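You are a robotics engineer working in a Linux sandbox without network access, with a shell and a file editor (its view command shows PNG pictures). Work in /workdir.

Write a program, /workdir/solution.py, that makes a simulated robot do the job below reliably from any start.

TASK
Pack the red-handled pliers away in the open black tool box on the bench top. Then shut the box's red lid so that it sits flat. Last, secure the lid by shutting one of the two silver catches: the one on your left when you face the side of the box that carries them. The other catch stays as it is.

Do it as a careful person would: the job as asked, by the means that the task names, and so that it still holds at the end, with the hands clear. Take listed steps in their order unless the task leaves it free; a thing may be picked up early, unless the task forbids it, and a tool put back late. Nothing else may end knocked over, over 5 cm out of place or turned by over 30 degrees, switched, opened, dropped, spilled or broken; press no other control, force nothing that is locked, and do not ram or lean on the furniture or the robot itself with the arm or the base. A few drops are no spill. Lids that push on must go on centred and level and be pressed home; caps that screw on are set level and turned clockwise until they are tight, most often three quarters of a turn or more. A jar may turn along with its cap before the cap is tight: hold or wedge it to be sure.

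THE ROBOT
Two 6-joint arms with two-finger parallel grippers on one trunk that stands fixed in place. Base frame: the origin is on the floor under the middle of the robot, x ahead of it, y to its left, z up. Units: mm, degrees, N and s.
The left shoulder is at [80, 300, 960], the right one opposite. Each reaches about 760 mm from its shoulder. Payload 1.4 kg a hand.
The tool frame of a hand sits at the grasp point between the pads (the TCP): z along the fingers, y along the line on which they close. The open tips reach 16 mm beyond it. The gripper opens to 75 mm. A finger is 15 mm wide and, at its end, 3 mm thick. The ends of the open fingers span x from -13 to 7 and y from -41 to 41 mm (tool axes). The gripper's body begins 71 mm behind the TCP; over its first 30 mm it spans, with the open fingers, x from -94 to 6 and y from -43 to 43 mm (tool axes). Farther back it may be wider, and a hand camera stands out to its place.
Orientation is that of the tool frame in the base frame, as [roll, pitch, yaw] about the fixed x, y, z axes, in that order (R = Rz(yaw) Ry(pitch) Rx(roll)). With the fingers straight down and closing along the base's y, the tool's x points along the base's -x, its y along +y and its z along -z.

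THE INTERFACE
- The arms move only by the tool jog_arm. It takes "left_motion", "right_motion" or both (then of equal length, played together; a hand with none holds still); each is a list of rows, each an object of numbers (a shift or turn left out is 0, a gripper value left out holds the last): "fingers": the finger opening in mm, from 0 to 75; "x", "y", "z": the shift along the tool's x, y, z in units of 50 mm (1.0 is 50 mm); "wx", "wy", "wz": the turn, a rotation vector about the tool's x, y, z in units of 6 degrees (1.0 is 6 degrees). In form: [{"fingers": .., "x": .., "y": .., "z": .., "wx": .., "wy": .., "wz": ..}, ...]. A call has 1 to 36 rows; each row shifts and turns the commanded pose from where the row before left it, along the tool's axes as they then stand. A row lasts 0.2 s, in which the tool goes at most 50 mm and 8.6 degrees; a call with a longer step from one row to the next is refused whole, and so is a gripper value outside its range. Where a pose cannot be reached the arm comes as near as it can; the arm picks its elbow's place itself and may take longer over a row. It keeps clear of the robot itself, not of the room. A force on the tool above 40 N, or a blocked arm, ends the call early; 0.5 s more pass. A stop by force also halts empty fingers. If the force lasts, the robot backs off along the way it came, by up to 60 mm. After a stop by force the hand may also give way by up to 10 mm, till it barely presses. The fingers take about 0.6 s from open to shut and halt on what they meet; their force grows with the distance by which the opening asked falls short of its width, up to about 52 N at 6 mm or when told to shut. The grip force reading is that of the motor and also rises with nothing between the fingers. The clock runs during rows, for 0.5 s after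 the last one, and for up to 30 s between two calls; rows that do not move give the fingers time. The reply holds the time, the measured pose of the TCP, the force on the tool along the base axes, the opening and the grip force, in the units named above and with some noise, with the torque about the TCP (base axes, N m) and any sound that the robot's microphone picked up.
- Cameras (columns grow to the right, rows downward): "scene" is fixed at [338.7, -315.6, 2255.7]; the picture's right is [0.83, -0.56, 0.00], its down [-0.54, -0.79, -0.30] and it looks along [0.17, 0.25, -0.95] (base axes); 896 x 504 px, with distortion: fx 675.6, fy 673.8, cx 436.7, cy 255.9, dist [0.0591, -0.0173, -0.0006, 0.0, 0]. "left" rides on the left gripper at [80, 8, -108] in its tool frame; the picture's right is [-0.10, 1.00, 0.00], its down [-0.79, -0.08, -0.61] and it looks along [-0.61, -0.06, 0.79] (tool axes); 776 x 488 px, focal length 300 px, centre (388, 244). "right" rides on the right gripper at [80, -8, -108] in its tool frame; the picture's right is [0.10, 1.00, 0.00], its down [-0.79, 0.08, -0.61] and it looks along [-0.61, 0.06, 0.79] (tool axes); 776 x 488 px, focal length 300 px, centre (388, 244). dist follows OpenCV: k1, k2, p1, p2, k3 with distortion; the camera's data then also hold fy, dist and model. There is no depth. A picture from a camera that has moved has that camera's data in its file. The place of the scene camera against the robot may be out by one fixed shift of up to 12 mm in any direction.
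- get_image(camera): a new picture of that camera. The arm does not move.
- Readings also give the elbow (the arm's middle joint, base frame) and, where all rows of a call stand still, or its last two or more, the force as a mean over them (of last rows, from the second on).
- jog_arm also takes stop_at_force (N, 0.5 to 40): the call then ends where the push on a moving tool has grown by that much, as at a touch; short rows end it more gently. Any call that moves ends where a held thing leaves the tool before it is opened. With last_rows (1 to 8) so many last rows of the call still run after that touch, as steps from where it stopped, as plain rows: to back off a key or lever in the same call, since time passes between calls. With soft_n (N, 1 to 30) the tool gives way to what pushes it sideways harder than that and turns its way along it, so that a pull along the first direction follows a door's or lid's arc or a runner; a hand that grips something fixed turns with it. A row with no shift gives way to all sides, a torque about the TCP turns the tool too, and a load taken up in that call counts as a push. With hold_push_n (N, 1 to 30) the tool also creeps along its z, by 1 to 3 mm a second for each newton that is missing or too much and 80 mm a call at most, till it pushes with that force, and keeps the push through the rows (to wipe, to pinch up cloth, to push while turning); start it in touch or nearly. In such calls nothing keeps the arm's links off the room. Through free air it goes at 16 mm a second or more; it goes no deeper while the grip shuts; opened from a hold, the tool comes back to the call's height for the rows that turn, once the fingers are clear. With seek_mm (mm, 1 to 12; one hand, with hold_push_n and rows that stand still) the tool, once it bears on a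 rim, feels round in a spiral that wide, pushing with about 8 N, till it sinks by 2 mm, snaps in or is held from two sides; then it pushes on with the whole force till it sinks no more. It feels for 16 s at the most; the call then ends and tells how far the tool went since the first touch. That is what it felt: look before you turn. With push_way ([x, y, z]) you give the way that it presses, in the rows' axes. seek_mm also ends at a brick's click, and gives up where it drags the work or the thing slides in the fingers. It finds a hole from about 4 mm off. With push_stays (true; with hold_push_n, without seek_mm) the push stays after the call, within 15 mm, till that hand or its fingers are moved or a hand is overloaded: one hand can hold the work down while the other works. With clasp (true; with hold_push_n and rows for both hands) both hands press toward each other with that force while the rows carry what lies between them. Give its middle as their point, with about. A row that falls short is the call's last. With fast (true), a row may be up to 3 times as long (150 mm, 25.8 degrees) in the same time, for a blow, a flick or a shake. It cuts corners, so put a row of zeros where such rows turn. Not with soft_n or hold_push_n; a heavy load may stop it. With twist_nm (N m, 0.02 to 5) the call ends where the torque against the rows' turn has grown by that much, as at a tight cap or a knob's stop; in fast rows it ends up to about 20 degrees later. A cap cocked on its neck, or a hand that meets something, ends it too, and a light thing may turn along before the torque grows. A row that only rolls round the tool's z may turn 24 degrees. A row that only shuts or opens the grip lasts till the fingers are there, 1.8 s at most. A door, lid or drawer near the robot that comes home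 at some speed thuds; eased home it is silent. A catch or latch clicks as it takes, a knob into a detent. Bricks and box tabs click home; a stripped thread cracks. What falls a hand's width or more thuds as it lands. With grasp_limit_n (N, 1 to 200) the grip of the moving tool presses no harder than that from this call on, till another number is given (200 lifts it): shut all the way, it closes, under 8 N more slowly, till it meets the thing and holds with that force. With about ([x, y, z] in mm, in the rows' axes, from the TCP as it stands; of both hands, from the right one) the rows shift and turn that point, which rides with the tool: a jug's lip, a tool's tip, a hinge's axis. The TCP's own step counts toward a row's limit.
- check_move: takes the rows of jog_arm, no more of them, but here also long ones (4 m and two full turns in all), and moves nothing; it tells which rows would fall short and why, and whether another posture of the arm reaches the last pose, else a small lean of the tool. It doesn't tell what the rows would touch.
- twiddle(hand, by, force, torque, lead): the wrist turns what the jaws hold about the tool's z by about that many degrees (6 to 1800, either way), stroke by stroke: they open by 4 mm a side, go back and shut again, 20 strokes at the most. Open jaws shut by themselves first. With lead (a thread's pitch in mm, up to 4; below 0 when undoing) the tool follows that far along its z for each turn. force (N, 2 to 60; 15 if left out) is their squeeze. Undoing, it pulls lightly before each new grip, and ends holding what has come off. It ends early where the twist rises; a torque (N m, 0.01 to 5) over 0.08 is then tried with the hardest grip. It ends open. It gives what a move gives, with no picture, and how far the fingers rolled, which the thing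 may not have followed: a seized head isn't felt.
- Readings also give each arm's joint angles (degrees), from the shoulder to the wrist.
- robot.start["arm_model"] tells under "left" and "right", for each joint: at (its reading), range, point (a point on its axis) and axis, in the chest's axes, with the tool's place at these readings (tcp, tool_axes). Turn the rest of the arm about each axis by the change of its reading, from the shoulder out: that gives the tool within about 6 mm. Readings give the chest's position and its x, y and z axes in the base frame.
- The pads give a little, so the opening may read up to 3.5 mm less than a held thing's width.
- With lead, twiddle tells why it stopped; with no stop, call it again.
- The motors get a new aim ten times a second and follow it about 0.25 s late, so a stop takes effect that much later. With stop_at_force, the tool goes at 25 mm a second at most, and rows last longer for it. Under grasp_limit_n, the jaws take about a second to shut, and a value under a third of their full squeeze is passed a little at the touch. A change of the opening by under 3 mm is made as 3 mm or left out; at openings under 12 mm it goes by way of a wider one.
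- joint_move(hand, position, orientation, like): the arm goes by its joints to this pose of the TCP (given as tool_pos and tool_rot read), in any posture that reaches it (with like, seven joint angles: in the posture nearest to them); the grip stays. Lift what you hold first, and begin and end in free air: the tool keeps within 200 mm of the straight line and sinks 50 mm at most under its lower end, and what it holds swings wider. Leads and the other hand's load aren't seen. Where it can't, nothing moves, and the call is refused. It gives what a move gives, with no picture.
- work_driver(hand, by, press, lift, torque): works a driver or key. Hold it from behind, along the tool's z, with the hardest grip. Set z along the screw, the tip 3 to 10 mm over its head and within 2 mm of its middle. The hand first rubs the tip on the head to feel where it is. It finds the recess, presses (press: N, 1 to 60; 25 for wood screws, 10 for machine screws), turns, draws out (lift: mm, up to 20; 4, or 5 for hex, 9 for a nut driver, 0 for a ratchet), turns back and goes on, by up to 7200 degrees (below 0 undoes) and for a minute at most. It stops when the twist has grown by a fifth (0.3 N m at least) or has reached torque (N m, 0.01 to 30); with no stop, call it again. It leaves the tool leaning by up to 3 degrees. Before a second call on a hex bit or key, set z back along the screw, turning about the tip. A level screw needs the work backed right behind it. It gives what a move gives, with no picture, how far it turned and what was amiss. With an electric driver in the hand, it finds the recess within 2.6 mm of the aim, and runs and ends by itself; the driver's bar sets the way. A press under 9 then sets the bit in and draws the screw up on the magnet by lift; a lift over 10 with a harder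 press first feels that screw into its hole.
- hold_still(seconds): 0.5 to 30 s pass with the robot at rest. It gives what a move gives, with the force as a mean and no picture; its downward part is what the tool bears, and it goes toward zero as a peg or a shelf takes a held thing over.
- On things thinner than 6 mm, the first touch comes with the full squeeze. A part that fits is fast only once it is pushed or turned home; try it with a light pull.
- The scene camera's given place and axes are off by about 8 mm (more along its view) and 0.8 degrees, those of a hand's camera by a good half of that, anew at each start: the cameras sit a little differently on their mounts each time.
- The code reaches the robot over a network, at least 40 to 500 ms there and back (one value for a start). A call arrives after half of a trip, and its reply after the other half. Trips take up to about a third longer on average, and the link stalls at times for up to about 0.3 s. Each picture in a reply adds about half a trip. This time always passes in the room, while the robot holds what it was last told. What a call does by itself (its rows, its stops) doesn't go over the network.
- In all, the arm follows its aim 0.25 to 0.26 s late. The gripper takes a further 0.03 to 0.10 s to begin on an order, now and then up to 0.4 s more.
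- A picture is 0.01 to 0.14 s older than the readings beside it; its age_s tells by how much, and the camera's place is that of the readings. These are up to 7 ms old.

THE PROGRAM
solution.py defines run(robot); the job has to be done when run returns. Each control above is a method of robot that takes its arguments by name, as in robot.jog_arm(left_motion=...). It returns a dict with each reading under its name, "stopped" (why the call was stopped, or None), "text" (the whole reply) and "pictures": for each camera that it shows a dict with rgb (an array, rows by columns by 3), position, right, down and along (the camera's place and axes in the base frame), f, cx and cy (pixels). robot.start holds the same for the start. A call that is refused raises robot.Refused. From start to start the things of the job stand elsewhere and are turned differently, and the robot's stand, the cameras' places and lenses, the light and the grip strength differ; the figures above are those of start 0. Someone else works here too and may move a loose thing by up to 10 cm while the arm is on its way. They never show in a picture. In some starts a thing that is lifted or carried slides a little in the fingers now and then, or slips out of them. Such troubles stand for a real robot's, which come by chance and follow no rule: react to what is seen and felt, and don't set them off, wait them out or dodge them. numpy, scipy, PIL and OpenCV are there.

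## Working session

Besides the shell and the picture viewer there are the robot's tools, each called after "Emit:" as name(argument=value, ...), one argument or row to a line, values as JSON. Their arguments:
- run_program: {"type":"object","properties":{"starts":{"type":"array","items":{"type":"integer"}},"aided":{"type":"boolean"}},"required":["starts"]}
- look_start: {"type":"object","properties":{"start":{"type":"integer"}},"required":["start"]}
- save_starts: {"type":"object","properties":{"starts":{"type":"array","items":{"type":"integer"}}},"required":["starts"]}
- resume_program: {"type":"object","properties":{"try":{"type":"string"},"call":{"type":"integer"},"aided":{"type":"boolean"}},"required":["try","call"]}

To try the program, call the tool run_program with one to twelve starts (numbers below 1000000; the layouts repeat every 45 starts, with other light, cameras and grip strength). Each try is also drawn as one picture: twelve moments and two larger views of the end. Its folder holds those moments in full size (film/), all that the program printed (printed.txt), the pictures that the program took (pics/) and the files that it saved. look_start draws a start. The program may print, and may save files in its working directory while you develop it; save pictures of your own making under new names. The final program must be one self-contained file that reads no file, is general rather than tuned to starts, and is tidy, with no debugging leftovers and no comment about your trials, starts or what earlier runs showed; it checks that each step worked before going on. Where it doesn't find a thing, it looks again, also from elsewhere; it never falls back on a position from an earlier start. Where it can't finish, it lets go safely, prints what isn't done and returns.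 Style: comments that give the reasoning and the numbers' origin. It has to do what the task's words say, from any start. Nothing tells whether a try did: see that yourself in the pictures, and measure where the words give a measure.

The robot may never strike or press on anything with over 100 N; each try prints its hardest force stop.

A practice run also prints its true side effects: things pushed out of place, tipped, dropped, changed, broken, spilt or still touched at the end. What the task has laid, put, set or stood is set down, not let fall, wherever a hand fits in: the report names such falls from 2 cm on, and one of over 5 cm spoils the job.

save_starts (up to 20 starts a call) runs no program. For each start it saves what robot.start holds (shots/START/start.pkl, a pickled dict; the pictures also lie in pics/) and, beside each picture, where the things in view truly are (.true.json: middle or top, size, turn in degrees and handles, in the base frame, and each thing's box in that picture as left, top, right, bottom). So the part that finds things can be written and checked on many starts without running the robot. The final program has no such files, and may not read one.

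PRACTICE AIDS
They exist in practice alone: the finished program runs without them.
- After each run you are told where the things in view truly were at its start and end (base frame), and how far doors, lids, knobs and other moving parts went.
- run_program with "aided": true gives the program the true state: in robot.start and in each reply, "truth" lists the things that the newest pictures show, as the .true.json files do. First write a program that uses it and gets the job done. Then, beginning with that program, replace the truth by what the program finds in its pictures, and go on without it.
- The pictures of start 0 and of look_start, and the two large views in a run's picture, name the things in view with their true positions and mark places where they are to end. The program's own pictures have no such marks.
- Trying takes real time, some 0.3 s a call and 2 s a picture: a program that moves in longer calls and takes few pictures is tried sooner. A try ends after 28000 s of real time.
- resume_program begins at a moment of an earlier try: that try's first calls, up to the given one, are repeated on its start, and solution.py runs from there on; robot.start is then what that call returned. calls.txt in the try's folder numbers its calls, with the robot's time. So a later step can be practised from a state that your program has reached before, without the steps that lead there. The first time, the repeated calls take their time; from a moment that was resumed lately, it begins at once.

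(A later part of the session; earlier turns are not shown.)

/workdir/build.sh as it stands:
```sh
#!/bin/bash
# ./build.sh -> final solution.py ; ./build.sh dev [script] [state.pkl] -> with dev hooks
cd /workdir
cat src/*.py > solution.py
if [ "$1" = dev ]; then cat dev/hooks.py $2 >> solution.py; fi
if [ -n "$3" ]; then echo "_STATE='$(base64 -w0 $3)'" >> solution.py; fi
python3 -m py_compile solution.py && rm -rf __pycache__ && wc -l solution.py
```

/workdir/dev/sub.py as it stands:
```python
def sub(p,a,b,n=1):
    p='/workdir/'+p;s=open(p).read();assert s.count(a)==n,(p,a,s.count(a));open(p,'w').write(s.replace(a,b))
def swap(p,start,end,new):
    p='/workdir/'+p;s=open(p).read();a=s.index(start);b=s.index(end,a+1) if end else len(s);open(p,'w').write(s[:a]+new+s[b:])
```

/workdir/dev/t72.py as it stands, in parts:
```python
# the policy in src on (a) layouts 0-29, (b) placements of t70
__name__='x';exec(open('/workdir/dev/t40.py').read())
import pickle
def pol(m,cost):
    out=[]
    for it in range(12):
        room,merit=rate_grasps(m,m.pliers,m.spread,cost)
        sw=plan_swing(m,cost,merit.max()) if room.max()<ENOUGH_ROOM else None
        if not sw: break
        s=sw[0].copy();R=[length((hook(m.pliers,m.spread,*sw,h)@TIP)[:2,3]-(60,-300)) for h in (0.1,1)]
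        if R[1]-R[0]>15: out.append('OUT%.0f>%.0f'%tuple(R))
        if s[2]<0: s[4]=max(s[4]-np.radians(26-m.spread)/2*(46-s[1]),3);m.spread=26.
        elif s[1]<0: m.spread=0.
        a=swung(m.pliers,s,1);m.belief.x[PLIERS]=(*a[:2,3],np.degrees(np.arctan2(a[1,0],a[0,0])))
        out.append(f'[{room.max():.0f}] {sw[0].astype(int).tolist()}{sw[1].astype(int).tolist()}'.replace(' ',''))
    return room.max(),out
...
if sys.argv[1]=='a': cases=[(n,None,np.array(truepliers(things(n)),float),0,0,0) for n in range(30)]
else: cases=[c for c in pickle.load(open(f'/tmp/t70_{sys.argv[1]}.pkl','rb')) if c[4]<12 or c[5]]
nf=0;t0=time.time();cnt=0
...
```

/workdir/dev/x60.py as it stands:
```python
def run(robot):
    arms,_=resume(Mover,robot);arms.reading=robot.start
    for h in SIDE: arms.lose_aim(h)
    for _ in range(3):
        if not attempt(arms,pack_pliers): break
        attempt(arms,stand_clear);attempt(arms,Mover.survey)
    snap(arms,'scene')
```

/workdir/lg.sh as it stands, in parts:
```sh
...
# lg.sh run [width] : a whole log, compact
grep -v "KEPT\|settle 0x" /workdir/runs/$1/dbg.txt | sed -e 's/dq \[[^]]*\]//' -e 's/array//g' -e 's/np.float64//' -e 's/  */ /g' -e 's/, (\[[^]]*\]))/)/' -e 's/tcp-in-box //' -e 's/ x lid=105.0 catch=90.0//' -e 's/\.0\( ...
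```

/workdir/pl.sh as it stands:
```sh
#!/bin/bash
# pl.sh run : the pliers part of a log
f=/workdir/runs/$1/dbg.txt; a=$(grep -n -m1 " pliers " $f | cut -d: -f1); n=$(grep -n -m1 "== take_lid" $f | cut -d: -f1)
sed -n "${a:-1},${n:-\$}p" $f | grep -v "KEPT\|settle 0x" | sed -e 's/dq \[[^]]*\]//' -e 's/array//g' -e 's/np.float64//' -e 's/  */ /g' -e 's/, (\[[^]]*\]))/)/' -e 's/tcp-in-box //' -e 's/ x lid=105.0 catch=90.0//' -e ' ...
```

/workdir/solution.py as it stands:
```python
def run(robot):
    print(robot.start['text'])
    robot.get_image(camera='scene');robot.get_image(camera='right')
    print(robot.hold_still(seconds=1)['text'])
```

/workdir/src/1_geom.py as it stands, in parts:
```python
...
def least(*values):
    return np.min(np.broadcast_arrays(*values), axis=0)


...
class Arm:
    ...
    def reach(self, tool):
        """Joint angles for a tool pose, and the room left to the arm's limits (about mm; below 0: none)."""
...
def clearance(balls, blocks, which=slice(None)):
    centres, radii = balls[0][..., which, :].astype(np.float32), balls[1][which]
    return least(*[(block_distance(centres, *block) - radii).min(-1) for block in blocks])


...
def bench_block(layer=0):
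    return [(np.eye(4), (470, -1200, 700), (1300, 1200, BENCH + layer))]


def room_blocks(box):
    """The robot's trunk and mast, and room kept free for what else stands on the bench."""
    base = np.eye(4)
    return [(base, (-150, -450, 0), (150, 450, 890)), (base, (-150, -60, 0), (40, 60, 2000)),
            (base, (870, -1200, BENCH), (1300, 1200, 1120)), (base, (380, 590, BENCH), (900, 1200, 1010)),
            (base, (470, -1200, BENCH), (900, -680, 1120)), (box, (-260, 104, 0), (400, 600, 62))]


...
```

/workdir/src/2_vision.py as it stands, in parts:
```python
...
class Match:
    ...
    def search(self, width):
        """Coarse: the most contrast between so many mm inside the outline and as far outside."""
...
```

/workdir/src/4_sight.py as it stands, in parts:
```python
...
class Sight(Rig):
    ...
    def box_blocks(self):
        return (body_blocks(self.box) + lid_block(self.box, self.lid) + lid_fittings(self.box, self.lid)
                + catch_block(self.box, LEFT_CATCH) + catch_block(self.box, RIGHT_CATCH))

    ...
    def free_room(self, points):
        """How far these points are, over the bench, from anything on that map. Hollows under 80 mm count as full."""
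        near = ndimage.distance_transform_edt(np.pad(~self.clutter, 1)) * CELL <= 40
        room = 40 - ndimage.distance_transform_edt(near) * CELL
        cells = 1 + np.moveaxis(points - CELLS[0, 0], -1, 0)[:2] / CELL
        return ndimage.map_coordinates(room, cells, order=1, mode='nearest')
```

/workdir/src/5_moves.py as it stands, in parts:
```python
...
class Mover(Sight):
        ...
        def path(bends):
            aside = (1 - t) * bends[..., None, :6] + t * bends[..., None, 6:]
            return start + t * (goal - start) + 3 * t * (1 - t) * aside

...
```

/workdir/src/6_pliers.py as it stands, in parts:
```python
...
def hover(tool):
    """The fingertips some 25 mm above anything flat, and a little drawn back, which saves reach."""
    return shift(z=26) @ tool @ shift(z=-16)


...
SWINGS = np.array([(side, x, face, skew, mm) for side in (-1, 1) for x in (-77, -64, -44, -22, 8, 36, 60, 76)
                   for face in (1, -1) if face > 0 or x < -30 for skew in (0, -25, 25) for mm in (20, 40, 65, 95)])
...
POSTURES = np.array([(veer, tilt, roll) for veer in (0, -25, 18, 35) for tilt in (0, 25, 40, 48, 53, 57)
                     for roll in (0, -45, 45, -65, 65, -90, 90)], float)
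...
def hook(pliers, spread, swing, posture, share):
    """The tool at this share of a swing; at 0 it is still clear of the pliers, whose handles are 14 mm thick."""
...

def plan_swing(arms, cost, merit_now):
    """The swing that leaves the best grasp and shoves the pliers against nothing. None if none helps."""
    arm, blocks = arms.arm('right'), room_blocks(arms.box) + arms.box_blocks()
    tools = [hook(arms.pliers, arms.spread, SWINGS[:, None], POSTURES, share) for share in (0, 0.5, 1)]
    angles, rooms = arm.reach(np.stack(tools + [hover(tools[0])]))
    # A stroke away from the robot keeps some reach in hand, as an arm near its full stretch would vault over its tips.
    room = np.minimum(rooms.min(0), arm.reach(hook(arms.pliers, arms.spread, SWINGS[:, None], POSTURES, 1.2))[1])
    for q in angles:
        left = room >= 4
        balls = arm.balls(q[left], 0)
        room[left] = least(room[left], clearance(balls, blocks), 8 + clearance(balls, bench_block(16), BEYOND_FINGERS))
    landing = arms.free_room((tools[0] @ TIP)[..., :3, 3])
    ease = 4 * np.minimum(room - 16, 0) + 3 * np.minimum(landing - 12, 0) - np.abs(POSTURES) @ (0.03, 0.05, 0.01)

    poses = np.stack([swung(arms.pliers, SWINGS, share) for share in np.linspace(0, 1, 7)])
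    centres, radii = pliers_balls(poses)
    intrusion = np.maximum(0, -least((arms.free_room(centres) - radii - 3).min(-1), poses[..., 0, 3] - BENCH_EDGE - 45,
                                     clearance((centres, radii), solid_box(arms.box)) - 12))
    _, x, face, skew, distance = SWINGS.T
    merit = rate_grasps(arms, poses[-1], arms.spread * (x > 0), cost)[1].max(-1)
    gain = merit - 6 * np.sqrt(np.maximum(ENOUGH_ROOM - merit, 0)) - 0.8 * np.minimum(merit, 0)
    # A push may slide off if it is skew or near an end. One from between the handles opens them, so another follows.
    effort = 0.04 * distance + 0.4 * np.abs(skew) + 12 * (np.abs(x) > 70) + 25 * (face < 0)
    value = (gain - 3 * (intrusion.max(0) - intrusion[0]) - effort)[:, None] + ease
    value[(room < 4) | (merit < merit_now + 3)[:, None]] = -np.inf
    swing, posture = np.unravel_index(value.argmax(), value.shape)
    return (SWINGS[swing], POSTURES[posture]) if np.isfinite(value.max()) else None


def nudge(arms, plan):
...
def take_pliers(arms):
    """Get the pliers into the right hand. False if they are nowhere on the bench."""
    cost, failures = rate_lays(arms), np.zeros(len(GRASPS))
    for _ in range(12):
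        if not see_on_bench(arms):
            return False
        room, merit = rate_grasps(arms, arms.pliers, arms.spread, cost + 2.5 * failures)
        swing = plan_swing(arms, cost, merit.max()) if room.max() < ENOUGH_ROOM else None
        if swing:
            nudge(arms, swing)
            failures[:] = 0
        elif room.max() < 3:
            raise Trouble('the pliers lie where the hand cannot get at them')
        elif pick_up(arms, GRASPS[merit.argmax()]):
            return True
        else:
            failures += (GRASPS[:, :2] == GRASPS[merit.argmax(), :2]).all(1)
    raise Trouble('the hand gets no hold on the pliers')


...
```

```bash
cd /workdir && cat > /tmp/ed4.py <<'EOF'
import sys;sys.path.insert(0,'/workdir/dev')
from sub import *
P='src/6_pliers.py'
swap(P,"def plan_swing(","    landing = arms.free_room(",'''def plan_swing(arms, cost, merit_now, least_room=4):
    """The swing that leaves the best grasp and shoves the pliers against nothing. None if none helps."""
    arm, blocks = arms.arm('right'), room_blocks(arms.box) + arms.box_blocks()
    tools = [hook(arms.pliers, arms.spread, SWINGS[:, None], POSTURES, share) for share in (0, 0.5, 1, 1.2)]
    angles, rooms = arm.reach(np.stack([hover(tools[0])] + tools))
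    # The stroke could go on by a fifth, as an arm that pushes outward near its full stretch vaults over its tips.
    room = np.where(rooms.min(0) > 3, rooms.min(0), -np.inf)
    for q in angles[:-1]:
        left = room >= least_room
        balls = arm.balls(q[left], 0)
        room[left] = least(room[left], clearance(balls, blocks), 8 + clearance(balls, bench_block(16), BEYOND_FINGERS))
''')
sub(P,"value[(room < 4) |","value[(room < least_room) |")
sub(P,'''        if swing:
            nudge(arms, swing)
''','''        if not swing and room.max() < 3:        # the arm's balls overstate it a little, and it moves slowly and softly
            swing = plan_swing(arms, cost, merit.max(), -4)
        if swing:
            nudge(arms, swing)
''')
sub('dev/t72.py',"        if not sw: break\n","        if not sw and room.max()<3:\n            sw=plan_swing(m,cost,merit.max(),float(os.environ.get('LR',-4)))\n            if sw: out.append('TIGHT')\n        if not sw: break\n")
sub('dev/t72.py',"else: cases=","elif sys.argv[1]=='f': cases=[c for s in (1,2) for c in pickle.load(open(f'/tmp/t70_{s}.pkl','rb')) if c[4]<3]+[(23,np.array((675.8,-46,-4.2)),np.array((797,-233,136.6)),26,0,0)]\nelse: cases=")
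EOF
python3 /tmp/ed4.py; awk 'length>120' src/*.py
(LR=-8 timeout 560 python3 dev/t72.py f > /tmp/t72_8.txt 2>&1 &); timeout 560 python3 dev/t72.py f > /tmp/t72_4.txt 2>&1; sleep 25; for k in 4 8; do tail -qn1 /tmp/t72_$k.txt; grep -h "FAIL\|TIGHT" /tmp/t72_$k.txt | cut -c1-170; done
```

```text
fails 16 time 225.19818496704102 swings 152
0 24 [ 777 -505   88] 0 was -663/0 ROOM -632 FAIL 3 TIGHT OUT725>741 [-663][1,-22,1,25,20][18,57,-90]
3 4 [ 791 -266   97] 3 was -634/1 ROOM -529 FAIL 5 OUT712>730 [-712][1,-64,1,0,20][18,53,-90] TIGHT OUT725>743
5 8 [ 812 -220 -111] 0 was -523/0 ROOM -523 FAIL 0 
6 1 [754  -7  29] 0 was -187/0 ROOM -123 FAIL 12 [-187][-1,-64,1,25,20][0,53,65] [-176][-1,-64,-1,-25,20][0,48,65] [-174][-1,-64,-1,-25,20][0,53,65] [-163][-1,-64,1,25,20
8 2 [ 715 -190   27] 22 was -9/2 ROOM -8 FAIL 2 [-39][-1,-77,1,0,20][35,48,90] [-12][-1,-44,1,0,20][35,48,90]
12 23 [ 821 -200  195] 0 was -218/0 ROOM -189 FAIL 2 [-218][1,60,1,25,20][18,53,-65] [-206][1,60,1,25,20][35,53,-65]
14 15 [ 697 -152 -188] 0 was -15/0 ROOM 25  2 TIGHT [-15][-1,36,1,-25,95][35,48,65]
16 23 [ 790 -220  152] 22 was -158/0 ROOM 16  3 TIGHT [-158][-1,36,1,-25,20][35,57,-90] [-65][-1,36,1,-25,65][35,57,-65]
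17 1 [697  14  18] 13 was -26/0 ROOM -18 FAIL 12 [-26][-1,-64,-1,-25,20][18,48,90] [-77][-1,-64,1,0,20][0,48,90] [-33][-1,-64,-1,0,20][35,57,65] [-77][-1,-64,-1,0,20][18,
18 17 [ 839 -246  120] 0 was -620/0 ROOM -620 FAIL 0 
19 2 [ 669 -191   17] 9 was -9/1 ROOM -9 FAIL 1 [-11][-1,-64,1,0,20][35,53,65]
21 24 [ 808 -450   59] 0 was -714/0 ROOM 16  4 TIGHT [-714][1,-77,-1,25,95][18,57,-90] [-286][1,-44,-1,25,95][0,48,-90] [-60][1,-64,1,0,20][0,40,-65]
25 24 [ 815 -486   63] 0 was -816/0 ROOM -816 FAIL 0 
26 7 [ 806 -361  108] 20 was -551/0 ROOM -551 FAIL 0 
27 23 [ 797 -304  107] 0 was -578/0 ROOM -548 FAIL 1 [-578][1,-22,1,25,20][18,53,-90]
29 7 [ 796 -224  105] 14 was -709/0 ROOM -603 FAIL 3 TIGHT OUT721>739 [-709][1,-44,1,0,20][18,57,-90]
33 1 [702   0  -9] 0 was -135/0 ROOM 15  3 TIGHT [-135][-1,-44,-1,-25,95][18,57,90] [-50][1,-64,1,0,20][35,48,90]
40 23 [ 831 -216  182] 24 was -253/1 ROOM -241 FAIL 1 [-257][1,60,1,25,20][18,53,-65]
41 17 [ 802 -204  112] 17 was -657/0 ROOM -626 FAIL 3 TIGHT OUT728>743 [-657][1,-22,1,25,20][18,57,-90]
45 23 [ 797 -233  136] 26 was 0/0 ROOM -274 FAIL 2 TIGHT [-298][1,-22,1,25,20][18,57,-90]
fails 12 time 247.78319835662842 swings 168
0 24 [ 777 -505   88] 0 was -663/0 ROOM -632 FAIL 3 TIGHT OUT725>741 [-663][1,-22,1,25,20][18,57,-90]
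3 4 [ 791 -266   97] 3 was -634/1 ROOM -529 FAIL 5 OUT712>730 [-712][1,-64,1,0,20][18,53,-90] TIGHT OUT725>743
5 8 [ 812 -220 -111] 0 was -523/0 ROOM -523 FAIL 0 
6 1 [754  -7  29] 0 was -187/0 ROOM -123 FAIL 12 [-187][-1,-64,1,25,20][0,53,65] [-176][-1,-64,-1,-25,20][0,48,65] [-174][-1,-64,-1,-25,20][0,53,65] [-163][-1,-64,1,25,20
8 2 [ 715 -190   27] 22 was -9/2 ROOM -8 FAIL 2 [-39][-1,-77,1,0,20][35,48,90] [-12][-1,-44,1,0,20][35,48,90]
12 23 [ 821 -200  195] 0 was -218/0 ROOM 13  9 [-218][1,60,1,25,20][18,53,-65] [-206][1,60,1,25,20][35,53,-65] TIGHT [-189][-1,36,1,0,20][0,57,90]
14 15 [ 697 -152 -188] 0 was -15/0 ROOM 25  2 TIGHT [-15][-1,36,1,-25,95][35,48,65]
16 23 [ 790 -220  152] 22 was -158/0 ROOM 16  2 TIGHT [-158][-1,36,1,-25,65][0,57,65]
17 1 [697  14  18] 13 was -26/0 ROOM -18 FAIL 12 [-26][-1,-64,-1,-25,20][18,48,90] [-77][-1,-64,1,0,20][0,48,90] [-33][-1,-64,-1,0,20][35,57,65] [-77][-1,-64,-1,0,20][18,
18 17 [ 839 -246  120] 0 was -620/0 ROOM -620 FAIL 0 
19 2 [ 669 -191   17] 9 was -9/1 ROOM 21  4 [-11][-1,-64,1,0,20][35,53,65] TIGHT [-9][1,36,1,-25,95][35,53,65] [-4][1,36,1,25,95][35,40,90]
21 24 [ 808 -450   59] 0 was -714/0 ROOM 16  4 TIGHT [-714][1,-77,-1,25,95][18,57,-90] [-286][1,-44,-1,25,95][0,48,-90] [-60][1,-64,1,0,20][0,40,-65]
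25 24 [ 815 -486   63] 0 was -816/0 ROOM -816 FAIL 0 
26 7 [ 806 -361  108] 20 was -551/0 ROOM -551 FAIL 0 
27 23 [ 797 -304  107] 0 was -578/0 ROOM -548 FAIL 1 [-578][1,-22,1,25,20][18,53,-90]
29 7 [ 796 -224  105] 14 was -709/0 ROOM -603 FAIL 3 TIGHT OUT721>739 [-709][1,-44,1,0,20][18,57,-90]
33 1 [702   0  -9] 0 was -135/0 ROOM 15  3 TIGHT [-135][-1,-44,-1,-25,95][18,57,90] [-50][1,-64,1,0,20][35,48,90]
40 23 [ 831 -216  182] 24 was -253/1 ROOM 15  7 [-257][1,60,1,25,20][18,53,-65] TIGHT [-241][-1,60,1,-25,65][0,57,65] [-206][1,60,1,25,65][18,53,-65]
41 17 [ 802 -204  112] 17 was -657/0 ROOM -626 FAIL 3 TIGHT OUT728>743 [-657][1,-22,1,25,20][18,57,-90]
45 23 [ 797 -233  136] 26 was 0/0 ROOM 16  3 TIGHT [-298][-1,36,1,0,95][-25,57,90] [-7][-1,8,1,-25,20][18,48,-90]
```

```bash
cd /workdir && python3 - <<'EOF'
import sys;sys.path.insert(0,'/workdir/dev')
from sub import *
sub('src/6_pliers.py',"swing = plan_swing(arms, cost, merit.max(), -4)","swing = plan_swing(arms, cost, merit.max(), -8)")
EOF
./build.sh dev && timeout 560 python3 dev/sim.py 19 23 2>&1 | tail -4
```

```text
1990 solution.py
19 dry ok 24.0
23 dry ok 19.1
log hash f7a854f0e4b4b08fcf1c1e0641817642
```

Emit:
run_program(
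  starts=[68],
  aided=true,
)

```text
start 68: the program ran to its end; ended at 304 s after 137 calls; force stops 0; side effects: none; picture: runs/053_start68/film.png
truly, at the start (base frame, mm): pliers middle [746.0, -262.0, 868.0], turned 169.0 degrees; tool box top [679.0, -35.0, 863.0], turned -4.0 degrees; tool box lid middle [691.0, 140.0, 1078.0], turned to 105.0 degrees (shut 0.0, open 105.0); tool box left catch middle [558.0, -170.0, 939.0], turned to 90.0 degrees (shut 0.0, open 90.0); rubber mallet middle [600.0, 500.0, 889.0], turned -80.0 degrees; oily hose clamp middle [630.0, -426.0, 866.0], turned 0.0 degrees; oily hose clamp middle [630.0, -556.0, 866.0], turned 0.0 degrees; tool box middle [679.0, -35.0, 921.0], turned -4.0 degrees; tool box right catch middle [781.0, -185.0, 939.0], turned to 90.0 degrees (shut 0.0, open 90.0); steel angle bracket middle [810.0, 350.0, 885.0], turned -70.0 degrees; greasy bearing middle [550.0, -700.0, 866.0], turned 0.0 degrees
truly, at the end (base frame, mm): tool box lid middle [679.0, -40.0, 1026.0], turned to -0.0 degrees (shut 0.0, open 105.0); tool box left catch middle [559.0, -148.0, 986.0], turned to 0.0 degrees (shut 0.0, open 90.0); rubber mallet middle [600.0, 500.0, 889.0], turned -80.0 degrees; oily hose clamp middle [630.0, -426.0, 866.0], turned 0.0 degrees; oily hose clamp middle [630.0, -556.0, 866.0], turned 0.0 degrees
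truly, parts that move: tool box lid turns from 0 (shut) to 105 (open) degrees: 105 at the start, -0 to 105 on the way, -0 at the end; tool box left catch turns from 0 (shut) to 90 (open) degrees: 90 at the start, -0 to 90 on the way, 0 at the end; tool box right catch turns from 0 (shut) to 90 (open) degrees: 90 at the start, 90 to 90 on the way, 90 at the end; ultrasonic bath timer knob turns from 0 (shut) to 270 (open) degrees: 0 at the start, 0 to 0 on the way, 0 at the end; ultrasonic bath power button slides from 0 (shut) to 2 (open) mm: -0 at the start, -0 to -0 on the way, -0 at the end
trouble: the catch did not click home
```

```bash
cd /workdir && ./pl.sh 053_start68 170 | grep -v "look\| t=" | head -40; echo ....; grep -n -A60 -m1 "== press_catch" runs/053_start68/dbg.txt | sed -e 's/dq \[[^]]*\]//' -e 's/  */ /g' | cut -c1-250 | grep "squeeze\|STOP\|TROUBLE\|truth\|==" 
```

```text
 #22 pliers True (91, 92) tries 8 [ 737.6 -286.6 167.7] 1 [([746, -262, 868], 169)]
 #24 pliers True (80, 92) tries 1 [ 740.9 -281. 167.9] 1 [([746, -262, 868], 169)]
== pick_up #24 [ 49. 180. 38. -10.]
 #25 grip right ((50.02878948635251),) {} -> 49.9 0.0
 #27 pliers True (69, 85) tries 1 [ 740.8 -281. 167.6] 1 [([746, -262, 868], 169)]
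 #31 grip right (0,) {} -> 23.2 52.7
 #33 truth pliers@[734, -259, 886]/172.0/2 ol box@[679, -35, 921]/-4.0/0
 plan_landing right 22.7 points 1 steep 2 tilt [46, 46]
== lay_down #33 right 
 plan_landing right 22.7 points 1 steep 2 tilt [46, 46]
 #35 see_swing right False best 18 24 as is 18 24 moved [ 0. 0. 0. -0. -0. 0.]
 #38 settle 1x err [ 0.6 -0.7 0.5]
 #46 grip right (0, 2) {} -> 24.2 5.8
 #48 grip right (41.2,) {} -> 40.9 0.1
 #50 truth pliers@[725, -3, 872]/179.0/1 x lid=105 ol box@[679, -35, 921]/-4.0/0
 #52 pliers True (59, 92) tries 16 [719.1 -25.7 180.1] 0 [([725, -3, 872], 179)]
 #56 fit_lid True 105 [(73, 178), (51, 192), (47, 180), (134, 146)] [673.5 -44.9 -4. ]
== take_lid #56
....
110:== press_catch #87 [73.2 73.8 63.8 70.1 93.5]
116- #93 squeeze ('left', 12, array([-111.3, 86.5, 159.6])) ('right', 10, array([-112.6, -128.8, 150.1]))
117- #94 ['left', 'right'] STOP/TEXT stopped in row 2 (left hand): the held thing left the tool; the commanded pose is now the measured one []
118- #94 squeeze ('left', 18, array([-109.1, 86.5, 161.5])) ('right', 16, array([-111.5, -130.6, 150. ]))
119- #95 truth x lid=-0.0 catch=3.4 ol box@[679, -36, 921]/-4.0/0
120-TROUBLE g the catch did not click home
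130-== shut_catch #104
131-== hold_box #104
138- #111 truth x lid=-0.0 catch=3.6 ol box@[679, -36, 921]/-4.0/0
139-== raise_catch #111 [74.8 73.3 65.4 69.7 92.8]
146- #118 truth x lid=-0.0 catch=3.6 ol box@[679, -36, 921]/-4.0/0
147-== press_catch #118 [74.8 73.3 65.4 69.7 92.8]
153- #124 squeeze ('left', 12, array([-113.8, 88.9, 159.1])) ('right', 10, array([-111.9, -127.6, 150.2]))
154- #125 squeeze ('left', 18, array([-111.5, 88.5, 159.8])) ('right', 16, array([-112.1, -125.6, 151.1]))
155- #126 ['left', 'right'] STOP/TEXT None ['heard: click']
156- #126 squeeze ('left', 30, array([-111.5, 88.7, 159.3])) ('right', 29, array([-112. , -124.8, 151.4]))
157- #127 truth x lid=-0.0 catch=-0.0 ol box@[679, -36, 921]/-4.0/0
158- #128 truth x lid=-0.0 catch=-0.0 ol box@[679, -36, 921]/-4.0/0
161- #131 ['left'] STOP/TEXT stopped in row 5 (left hand): the held thing left the tool; the commanded pose is now the measured one []
```

```bash
cd /workdir && for f in runs/0{39,4?,5?}_*/dbg.txt; do a=$(grep -c "== press_catch" $f); b=$(grep -c "'left', 'right'\] STOP/TEXT stopped.*left the tool" $f); [ $a -gt 0 ] && echo "$a $b"; done | sort | uniq -c; grep -l "'left', 'right'\] STOP/TEXT stopped.*left the tool" runs/*/dbg.txt; grep -h "'left', 'right'\] STOP/TEXT stopped" runs/0{39,4?,5?}_*/dbg.txt | sed -e 's/.*STOP.TEXT//' | cut -c1-90 | sort | uniq -c
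```

```text
     40 1 0
      1 1 1
      2 2 1
runs/034_start1/dbg.txt
runs/036_start13/dbg.txt
runs/050_start64/dbg.txt
runs/050_start66/dbg.txt
runs/053_start68/dbg.txt
      1  stopped in row 14 (left hand): the held thing left the tool; the commanded pose is now th
      1  stopped in row 2 (left hand): the held thing left the tool; the commanded pose is now the
      1  stopped in row 4 (left hand): the held thing left the tool; the commanded pose is now the
      2  stopped in row 6 (right hand): the force on the tool passed its limit at 40 N (the readin
      2  stopped in row 7 (right hand): the arm was blocked; the commanded pose is now the measure
      2  stopped in row 8 (left hand): the arm was blocked; the commanded pose is now the measured
      7  stopped in row 8 (right hand): the arm was blocked; the commanded pose is now the measure
      2  stopped in row 9 (left hand): the arm was blocked; the commanded pose is now the measured
      1  stopped in row 9 (right hand): the arm was blocked; the commanded pose is now the measuregrep: runs/039_*/dbg.txt: No such file or directory
grep: runs/039_*/dbg.txt: No such file or directory
bash: [: -gt: unary operator expected
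grep: runs/039_*/dbg.txt: No such file or directory
```

```bash
cd /workdir && ./build.sh dev dev/x60.py runs/050_start68/state_24.pkl
```

```text
1998 solution.py
```

Emit:
resume_program(
  try="050_start68",
  call=27,
  aided=true,
)

```text
start 68: the program ran to its end; ended at 522 s after 163 calls; force stops 0; side effects: none; picture: runs/054_start68/film.png
truly, at the start (base frame, mm): pliers middle [746.0, -262.0, 868.0], turned 169.0 degrees; tool box top [679.0, -35.0, 863.0], turned -4.0 degrees; tool box lid middle [691.0, 140.0, 1078.0], turned to 105.0 degrees (shut 0.0, open 105.0); tool box left catch middle [558.0, -170.0, 939.0], turned to 90.0 degrees (shut 0.0, open 90.0); rubber mallet middle [600.0, 500.0, 889.0], turned -80.0 degrees; oily hose clamp middle [630.0, -426.0, 866.0], turned 0.0 degrees; oily hose clamp middle [630.0, -556.0, 866.0], turned 0.0 degrees; tool box middle [679.0, -35.0, 921.0], turned -4.0 degrees; tool box right catch middle [781.0, -185.0, 939.0], turned to 90.0 degrees (shut 0.0, open 90.0); steel angle bracket middle [810.0, 350.0, 885.0], turned -70.0 degrees; greasy bearing middle [550.0, -700.0, 866.0], turned 0.0 degrees
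truly, at the end (base frame, mm): pliers middle [722.0, 45.0, 872.0], turned -166.0 degrees; tool box top [669.0, 1.0, 863.0], turned -3.0 degrees; tool box lid middle [679.0, 176.0, 1078.0], turned to 105.0 degrees (shut 0.0, open 105.0); tool box left catch middle [549.0, -136.0, 939.0], turned to 90.0 degrees (shut 0.0, open 90.0); rubber mallet middle [600.0, 500.0, 889.0], turned -80.0 degrees; oily hose clamp middle [630.0, -426.0, 866.0], turned 0.0 degrees; oily hose clamp middle [630.0, -556.0, 866.0], turned 0.0 degrees
truly, parts that move: tool box lid turns from 0 (shut) to 105 (open) degrees: 105 at the start, 105 to 105 on the way, 105 at the end; tool box left catch turns from 0 (shut) to 90 (open) degrees: 90 at the start, 89.8 to 90 on the way, 90 at the end; tool box right catch turns from 0 (shut) to 90 (open) degrees: 90 at the start, 54.7 to 90 on the way, 54.9 at the end; ultrasonic bath timer knob turns from 0 (shut) to 270 (open) degrees: 0 at the start, 0 to 0 on the way, 0 at the end; ultrasonic bath power button slides from 0 (shut) to 2 (open) mm: -0 at the start, -0 to -0 on the way, -0 at the end
trouble: the right arm was stopped on its way
trouble: the right arm was stopped on its way
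```

```bash
cd /workdir && cat runs/054_start68/dbg.txt | grep -v "KEPT\|settle 0x" | sed -e 's/dq \[[^]]*\]//' -e 's/array//g' -e 's/np.float64//' -e 's/  */ /g' -e 's/, (\[[^]]*\]))/)/' -e 's/tcp-in-box //' -e 's/ x lid=105.0//' -e 's/\.0\([],) ]\)/\1/g' | grep -v "look right" | cut -c1-170 | head -90
```

```text
 #1 fix_aim right True
 #2 t=82 r to [ 655.7 -326.8 991.1] err [ 1.7 -1.6 4.3] F [0.5, -1.2, 0.6] w 49.9 
 #3 pliers True (75, 81) tries 9 [ 783.5 -237. 136.3] 24 [([810, -206, 868], 150)]
== nudge #3 [ 1 -22 1 25 20] [ 18. 53. -90.]
 #4 grip right (0,) {} -> 0 38.6
 #5 t=95 r to [ 742.6 -298.7 907.2] err [-0.1 1.1 2. ] F [0.4, 0.1, 1.1] w 0 
 #6 t=98 r to [ 754.4 -294. 871.6] err [-0.1 -1.9 3.2] F [-8.5, -1.5, 0.5] w 0 
 #7 t=100 r to [ 754.4 -295.9 874.8] err [-1.1 0.3 -5.2] F [-1.5, -0.5, 2.7] w 0 ('push', [0, 0, -2])
 #8 t=102 r to [ 780.3 -259.6 869.6] err [-3.1 -6. 0.3] F [-11.7, -3.9, 4] w 0 ('push', [1, 2, -2])
 #9 t=105 r to [ 777.3 -265.6 870. ] err [-0.2 -1.3 2.5] F [-16.6, -1, 0.6] w 0 
 #10 t=107 r to [ 765.4 -271.3 908.4] err [ -2.2 0.4 -11.4] F [9.5, 1.3, 0] w 0 
 #11 truth pliers@[808, -204, 868]/148.0/1 catch=90 ol box@[679, -35, 921]/-4.0/0
 #12 t=115 r to [ 693.8 -265.6 981.3] err [ 0.5 -0.2 0.4] F [-2.9, -0.3, 1.8] w 0 
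 #13 pliers True (67, 76) tries 1 [ 793.4 -227. 145.3] 4 [([808, -204, 868], 148)]
== nudge #13 [ -1 60 1 -25 95] [ 0. 53. 65.]
 #14 grip right (0,) {} -> 0 38.7
 #15 t=124 r to [ 740.4 -170.7 907.2] err [10.2 -4.9 43.6] F [-1.2, -1.6, 6.6] w 0 
 #16 fix_aim right True
 #17 t=129 r to [ 740.4 -170.7 907.2] err [11.5 0.2 44.2] F [3.6, 0.5, 7.3] w 0 
 #18 fix_aim right True
 #19 t=135 r to [ 740.4 -170.7 907.2] err [ 7.7 -4.1 41. ] F [-10.2, -3, 5] w 0 
TROUBLE pack_pliers the right arm was stopped on its way
 #20 t=136 r to [ 748.1 -174.8 948.3] err [0. 0. 0.] F [-10.1, -2.4, 5] w 0 
 #21 t=139 r to [ 706.3 -181.1 975. ] err [ 0.1 6. -32.7] F [8.6, 2.3, 2.7] w 0 
 #22 fix_aim right True
 #23 t=144 r to [ 270. -340. 1010.] err [-1.2 -0.3 0.2] F [1.5, 0.6, 1.6] w 0 
 #24 look scene True (161, 187) tries 1 box [676. -47.4 -3.7] moved [-3.9 8.5 0. ]
 #25 t=154 r to [ 696.3 -265.9 970.7] err [1.1 0.3 5.8] F [-9.1, 0.8, -1.4] w 0 
 #26 pliers True (74, 83) tries 1 [ 793.6 -227. 145.3] 4 [([808, -204, 868], 148)]
== nudge #26 [ -1 60 1 -25 95] [ 0. 57. 65.]
 #27 grip right (0,) {} -> 0 38.9
 #28 t=162 r to [ 740. -170.1 905.7] err [ 7.4 3.7 46.3] F [-10.1, -2.5, 4.8] w 0 
 #29 fix_aim right True
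 #30 t=169 r to [ 740. -170.1 905.7] err [ 17.3 -31.6 30. ] F [3.5, -3.1, 3.9] w 0 
 #31 fix_aim right True
 #32 t=176 r to [ 740. -170.1 905.7] err [ 7. -19.1 18.1] F [-7.8, -4.9, 2.6] w 0 
TROUBLE pack_pliers the right arm was stopped on its way
 #33 t=177 r to [ 747.1 -189.2 923.8] err [0. 0.1 0.1] F [-7.5, -4.5, 2.2] w 0 
 #34 t=179 r to [ 704.5 -194.6 949.5] err [ 2.1 8.4 -26.8] F [9.2, 0.6, -1.6] w 0 
 #35 fix_aim right True
 #36 t=186 r to [ 270. -340. 1010.] err [-0.8 -0.4 -0.2] F [1.8, -1.5, 1.8] w 0 
 #37 look scene True (180, 195) tries 1 box [662.3 -13.3 -3.9] moved [ 15.9 -35.4 0. ]
 #38 t=195 r to [ 691.7 -280.7 985.9] err [-0.1 -0.7 6.8] F [-1, -0.2, -0.6] w 0 
 #39 pliers True (87, 92) tries 1 [ 794.5 -227.4 145.4] 4 [([808, -204, 868], 148)]
== nudge #39 [ -1 60 1 -25 95] [ 35. 57. -65.]
 #40 grip right (0,) {} -> 0 39.2
 #41 t=206 r to [ 748.4 -180.6 905.7] err [0.7 1.7 2.7] F [0, -0.2, 1.1] w 0 
 #45 settle 4x err [-1. 0.5 -9.2]
 #46 t=214 r to [ 758. -171.3 871. ] err [2.1 0.1 6.1] F [-1.1, -1.2, 1.1] w 0 
 #47 t=216 r to [ 760.2 -171.2 877.1] err [ 1. 0.1 -4. ] F [-1.5, -0.1, 2.9] w 0 ('push', [0, 0, -2])
 #48 t=221 r to [ 699. -260.7 873.1] err [ 1.4 13.6 -1.5] F [2.2, 3.4, 1.3] w 0 ('push', [-1, -2, -2])
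 #49 t=223 r to [ 700.5 -247.1 871.6] err [-0.6 2.5 1.3] F [-3.7, -0.1, 0.5] w 0 
 #50 t=225 r to [ 690.5 -254.5 907.3] err [ -0.6 0.2 -11.5] F [6.1, -0.3, 0] w 0 
 #51 truth pliers@[780, -207, 868]/-153.0/1 catch=89.8 ol box@[669, 1, 921]/-3.0/0
 #52 t=233 r to [ 673.4 -300.8 996.7] err [-0.1 0.2 -6.1] F [3.6, -1.6, 1] w 0 
 #53 pliers True (78, 86) tries 1 [ 775.1 -232.9 -153.6] 1 [([780, -207, 868], -153)]
== nudge #53 [ 1 36 1 25 40] [ 0. 48. -90.]
 #54 grip right (0,) {} -> 0 39.2
 #55 t=244 r to [ 735.1 -275. 909.1] err [1.4 0.2 2.9] F [1.3, 0, 2.3] w 0 
 #59 settle 4x err [4.3 1.2 8. ]
 #60 t=253 r to [ 747. -274.2 872.4] err [ 3.9 0.5 13.8] F [-4.6, 0.6, 1.1] w 0 
 #61 t=255 r to [ 750.8 -273.7 886.1] err [-1.5 -1. -7. ] F [7.2, 0.8, 2.2] w 0 ('push', [0, 0, -2])
 #62 t=258 r to [ 714.1 -235.3 878.4] err [-1.3 -3.6 -4.1] F [11.8, -0.3, -0.1] w 0 ('push', [-1, 1, -2])
 #63 t=260 r to [ 712.7 -238.8 874.3] err [ 0.8 -1.6 3.6] F [2.5, 1.4, -1.7] w 0 
 #64 t=262 r to [ 701.6 -241. 914.5] err [ 2.3 -0.3 -0.9] F [8.3, 1.2, -0.8] w 0 
 #65 truth pliers@[773, -198, 868]/166.0/1 catch=89.8 ol box@[669, 1, 921]/-3.0/0
 #66 t=270 r to [ 646.6 -240.4 1021.1] err [-1. -0.1 -6.4] F [2.5, -1.3, 1.2] w 0 
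 #67 pliers True (80, 92) tries 1 [ 762. -223.4 -195. ] 0 [([773, -198, 868], 166)]
== nudge #67 [-1 36 1 0 65] [ 35. 48. -65.]
 #68 grip right (0,) {} -> 0 39.2
 #69 t=280 r to [ 720.4 -198. 909.1] err [ 0.6 -0.3 1.6] F [-8, -1.2, -1.2] w 0 
 #70 t=283 r to [ 729.2 -190. 872.4] err [0.9 0.5 3. ] F [-9.6, -0.9, 0.3] w 0 
 #71 t=285 r to [ 730. -189.5 875.4] err [ 0.6 -0.5 -1.1] F [7.5, -0.4, 4.5] w 0 ('push', [0, 0, -2])
 #72 t=288 r to [ 715.4 -262.9 874.3] err [-4.4 13. -1.3] F [-3.9, 3.3, 2.2] w 0 ('push', [-0, -2, -2])
 #73 t=290 r to [ 711. -249.9 873. ] err [-0.2 2.4 1.6] F [-2.9, -0.1, -0.1] w 0 
 #74 t=293 r to [ 702.5 -256.3 911.1] err [ -1.6 1. -10.8] F [0.6, 1, -2.5] w 0 
 #75 truth pliers@[768, -212, 868]/-145.0/1 catch=89.8 ol box@[669, 1, 921]/-3.0/0
 #76 t=301 r to [ 663.8 -316.9 977.9] err [-3.3 1.4 -3.4] F [-7.1, 1.9, -1.5] w 0 
 #77 pliers True (79, 87) tries 1 [ 760.1 -243.8 -146.8] 0 [([768, -212, 868], -145)]
== nudge #77 [ 1 60 1 0 20] [ 0. 48. -45.]
 #78 grip right (0,) {} -> 0 38.7
 #79 t=311 r to [ 705.5 -301.2 909.1] err [-1.5 0.9 -3.4] F [4.6, 0.7, 2] w 0 
 #80 settle 1x err [ 1. -1.2 1. ]
 #81 t=315 r to [ 717.4 -300.8 872.4] err [1.9 0.2 7.3] F [-8.9, -1.1, -0.3] w 0 
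 #82 t=316 r to [ 719.3 -300.5 879.6] err [-0.9 1.3 -3.9] F [-2, -0.6, 2.5] w 0 ('push', [0, 0, -2])
 #83 t=319 r to [ 700.1 -277.7 875.7] err [ 3.4 -4. 0.1] F [7.5, -1.8, 0.7] w 0 ('push', [-1, 1, -2])
 #84 t=321 r to [ 703.5 -281.7 875.8] err [ 0.2 -2. 1.5] F [1.3, 0, 0.5] w 0 
 #85 t=323 r to [ 691.5 -283.8 913.8] err [ 0.4 -0.5 -3.7] F [7.5, 0.6, -0.4] w 0 
 #86 truth pliers@[768, -210, 868]/-153.0/1 catch=89.8 ol box@[669, 1, 921]/-3.0/0
 #87 t=329 r to [ 651.7 -281.2 999.7] err [-0.9 0.3 -0.4] F [-8.5, 1.2, -3.3] w 0 
```

```bash
cd /workdir && cat > /tmp/ed5.py <<'EOF'
import sys;sys.path.insert(0,'/workdir/dev')
from sub import *
P='src/6_pliers.py'
swap(P,"def plan_swing(","    landing = arms.free_room(",'''def plan_swing(arms, cost, merit_now):
    """The swing that leaves the best grasp and shoves the pliers against nothing. None if none helps."""
    arm, blocks = arms.arm('right'), room_blocks(arms.box) + arms.box_blocks()
    # A fifth more of the stroke has to be in reach: an arm that pushes outward at full stretch may vault over its tips.
    tools = [hook(arms.pliers, arms.spread, SWINGS[:, None], POSTURES, share) for share in (0, 0.5, 1, 1.2)]
    angles, reaches = arm.reach(np.stack([hover(tools[0])] + tools))
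    room = reaches.min(0)
    for q in angles[:-1]:
        left = room >= 4
        balls = arm.balls(q[left], 0)
        room[left] = least(room[left], clearance(balls, blocks), 8 + clearance(balls, bench_block(16), BEYOND_FINGERS))
''')
sub(P,"value[(room < least_room) |","value[(room < 4) |")
sub(P,'''        if not swing and room.max() < 3:        # the arm's balls overstate it a little, and it moves slowly and softly
            swing = plan_swing(arms, cost, merit.max(), -8)
''','')
s=open('dev/t72.py').read()
a=s.index("        if not sw and room.max()<3:");b=s.index("        if not sw: break")
open('dev/t72.py','w').write(s[:a]+s[b:])
EOF
python3 /tmp/ed5.py; awk 'length>120' src/*.py; diff old/src_050/6_pliers.py src/6_pliers.py; timeout 400 python3 dev/t72.py a | grep -v "ROOM.*  0 $" | cut -c1-120
```

```text
75c75
< # are first swung round with the shut fingertips. A push from outside also shuts their handles.
---
> # are first swung round with the shut fingertips. A push on a handle from outside also shuts them.
77,78c77,80
< # A swing is (the side pushed on, x, mm); a posture is (veer from the arm's bearing, tilt, roll).
< SWINGS = np.array(list(itertools.product((-1, 1), (-66, -46, -22, 8, 36, 60), (20, 40, 65, 95))), float)
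---
> # A swing is (the side of the pliers, x, 1 from outside or -1 from between the handles, the push's skew, mm).
> SWINGS = np.array([(side, x, face, skew, mm) for side in (-1, 1) for x in (-77, -64, -44, -22, 8, 36, 60, 76)
>                    for face in (1, -1) if face > 0 or x < -30 for skew in (0, -25, 25) for mm in (20, 40, 65, 95)])
> # A posture is (veer from the arm's bearing, tilt, roll).
84,88c86,92
<     """The pliers after this share of a push square on their side. A thing that slides on a table turns about the
<     point r^2 / d beyond its centre of mass, where d is the push's lever and r its support's radius."""
<     side, x, distance = np.moveaxis(swing, -1, 0)
<     centre = PLIERS_CENTRE - 52 ** 2 / (x - PLIERS_CENTRE)
<     return pliers @ shift(centre) @ turn('z', -side * np.degrees(share * distance / (x - centre))) @ shift(-centre)
---
>     """The pliers after this share of a push. A thing that slides on a table turns about the point
>     r^2 / d beyond its centre of mass, where d is the push's lever and r its support's radius."""
>     side, x, face, skew, distance = np.moveaxis(swing, -1, 0)
>     way = shift(PLIERS_CENTRE) @ turn('z', skew - 90 * side * face)
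>     along, lever = np.moveaxis((inverse(way) @ shift(x, side * pliers_width(x) / 2))[..., :2, 3], -1, 0)
>     centre, radius = way @ shift(y=-52 ** 2 / lever), np.hypot(along, lever + 52 ** 2 / lever) * np.sign(lever)
>     return pliers @ centre @ turn('z', -np.degrees(share * distance / radius)) @ inverse(centre)
92,93c96,97
<     """The tool at this share of a swing; at 0 it is still clear of the pliers."""
<     (side, x, _), (veer, tilt, roll) = np.moveaxis(swing, -1, 0), np.moveaxis(posture, -1, 0)
---
>     """The tool at this share of a swing; at 0 it is still clear of the pliers, whose handles are 14 mm thick."""
>     (side, x, face, _, _), (veer, tilt, roll) = np.moveaxis(swing, -1, 0), np.moveaxis(posture, -1, 0)
98,100c102,105
<     slant = np.maximum(side * (fingers * now[..., :3, 1]).sum(-1) / -fingers[..., 2], 0)
<     aside = pliers_width(x) / 2 + 4 + 10 * slant if share else pliers_width(x, spread) / 2 + 13 + 6 * slant
<     tip = now @ shift(x, side * aside, TIP_RADIUS - PLIERS_HEIGHT)
---
>     slant = np.maximum(side * face * (fingers * now[..., :3, 1]).sum(-1) / -fingers[..., 2], 0)
>     touched = pliers_width(x, spread * ((face < 0) | (share == 0))) / 2 - 14 * (face < 0)
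>     aside = touched + face * (4 + 10 * slant if share else 13 + 6 * slant)
>     tip = now @ shift(x, side * np.maximum(aside, -3), TIP_RADIUS - PLIERS_HEIGHT)
106,112c111,119
<     arm, blocks, rooms = arms.arm('right'), room_blocks(arms.box) + arms.box_blocks(), []
<     tools = [hook(arms.pliers, arms.spread, SWINGS[:, None], POSTURES, share) for share in (0, 0.5, 1)]
<     for tool in tools + [hover(tools[0])]:
<         q, room = arm.reach(tool)
<         balls = arm.balls(q, 0)
<         rooms += [room, clearance(balls, blocks), 8 + clearance(balls, bench_block(16), BEYOND_FINGERS)]
<     room = least(*rooms)
---
>     arm, blocks = arms.arm('right'), room_blocks(arms.box) + arms.box_blocks()
>     # A fifth more of the stroke has to be in reach: an arm that pushes outward at full stretch may vault over its tips.
>     tools = [hook(arms.pliers, arms.spread, SWINGS[:, None], POSTURES, share) for share in (0, 0.5, 1, 1.2)]
>     angles, reaches = arm.reach(np.stack([hover(tools[0])] + tools))
>     room = reaches.min(0)
>     for q in angles[:-1]:
>         left = room >= 4
>         balls = arm.balls(q[left], 0)
>         room[left] = least(room[left], clearance(balls, blocks), 8 + clearance(balls, bench_block(16), BEYOND_FINGERS))
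120c127,128
<     merit = rate_grasps(arms, poses[-1], arms.spread * (SWINGS[:, 1] > 0), cost)[1].max(-1)
---
>     _, x, face, skew, distance = SWINGS.T
>     merit = rate_grasps(arms, poses[-1], arms.spread * (x > 0), cost)[1].max(-1)
122c130,132
<     value = (gain - 3 * (intrusion.max(0) - intrusion[0]) - 0.04 * SWINGS[:, 2])[:, None] + ease
---
>     # A push may slide off if it is skew or near an end. One from between the handles opens them, so another follows.
>     effort = 0.04 * distance + 0.4 * np.abs(skew) + 12 * (np.abs(x) > 70) + 25 * (face < 0)
>     value = (gain - 3 * (intrusion.max(0) - intrusion[0]) - effort)[:, None] + ease
0 0 [ 610 -237 -150] 0 was 0/0 ROOM 26  2 OUT515>532 [8][-1,36,1,0,40][0,48,45]
1 1 [684 -76   1] 0 was 0/0 ROOM 28  1 [5][1,-64,1,0,40][0,40,90]
2 2 [ 691 -287   -6] 0 was 0/0 ROOM 29  1 [-3][1,-22,1,0,40][35,40,90]
4 4 [ 736 -249   96] 0 was 0/0 ROOM 29  1 [-513][-1,-22,1,0,95][18,53,-90]
6 6 [ 634 -146  -62] 0 was 0/0 ROOM 30  1 [-110][1,-22,1,0,65][0,40,65]
7 7 [ 759 -294  150] 0 was 0/0 ROOM 26  1 [-0][-1,8,1,0,95][18,48,-90]
8 8 [ 748 -181  -82] 0 was 0/0 ROOM 29  1 [-591][1,36,1,0,95][18,53,-90]
10 10 [ 708 -305  -65] 0 was 0/0 ROOM 28  1 [-229][1,-64,1,0,65][0,48,-45]
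17 17 [ 745 -241   46] 0 was 0/0 ROOM 28  1 [-110][-1,-44,1,0,65][0,48,-45]
18 18 [ 685 -256  -80] 0 was 0/0 ROOM 28  1 [-287][1,-44,1,0,65][0,40,90]
19 19 [ 759 -187  122] 0 was 0/0 ROOM 28  1 [-404][-1,36,1,0,95][18,53,-90]
24 24 [ 737 -442   87] 0 was 0/0 ROOM 14  1 [-533][-1,60,1,-25,95][18,48,-90]
27 27 [ 684 -181  -75] 0 was 0/0 ROOM 30  1 [-333][1,-64,1,0,95][0,48,-45]
29 29 [ 671 -328   69] 0 was 0/0 ROOM 29  1 [-136][-1,-44,1,0,40][0,40,-45]
fails 0 time 24.196609020233154 swings 15
```

```bash
cd /workdir && python3 - <<'EOF'
import glob,re
import numpy as np
for f in sorted(glob.glob('runs/0[345]*/dbg.txt')):
    if f<'runs/036' or '054' in f: continue
    L=open(f).read().split('\n')
    for i,l in enumerate(L):
        if 'fix_aim' in l:
            m=re.search(r'err \[([^]]*)\]',L[i-1])
            if m and np.linalg.norm([float(x) for x in m.group(1).split()])>20 and 'STOP' not in L[i-2]:
                print(f[5:-8],re.sub(r'dq \[[^]]*\]| +',' ',L[i-1])[:120])
EOF
```

```text
042_start60  #68 t=214 l to [ 576.3 -54.6 1083. ] err [ 2.7 7.9 53.7]   F [-0.2, 2.9, 5.9] w 74.5 
042_start60  #70 t=217 l to [ 576.3 -54.6 1083. ] err [ 2.5 7.7 53.9]   F [0.0, 1.8, 5.9] w 74.5 
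044_start60  #15 settle 0x err [ -0.6 -2.4 -38. ]
050_start74  #131 t=328 l to [ 619.4 234.6 1048.2] err [-10.2 -3.3 -16.9]   F [2.3, -0.4, -0.7] w 49.8 
```

```bash
cd /workdir && ./build.sh dev && timeout 560 python3 dev/sim.py 4 24 2>&1 | tail -4
```

```text
1988 solution.py
4 dry ok 24.1
24 dry ok 24.0
log hash 3c35b9b91e61c59b3fe1b3db52d1a574
```

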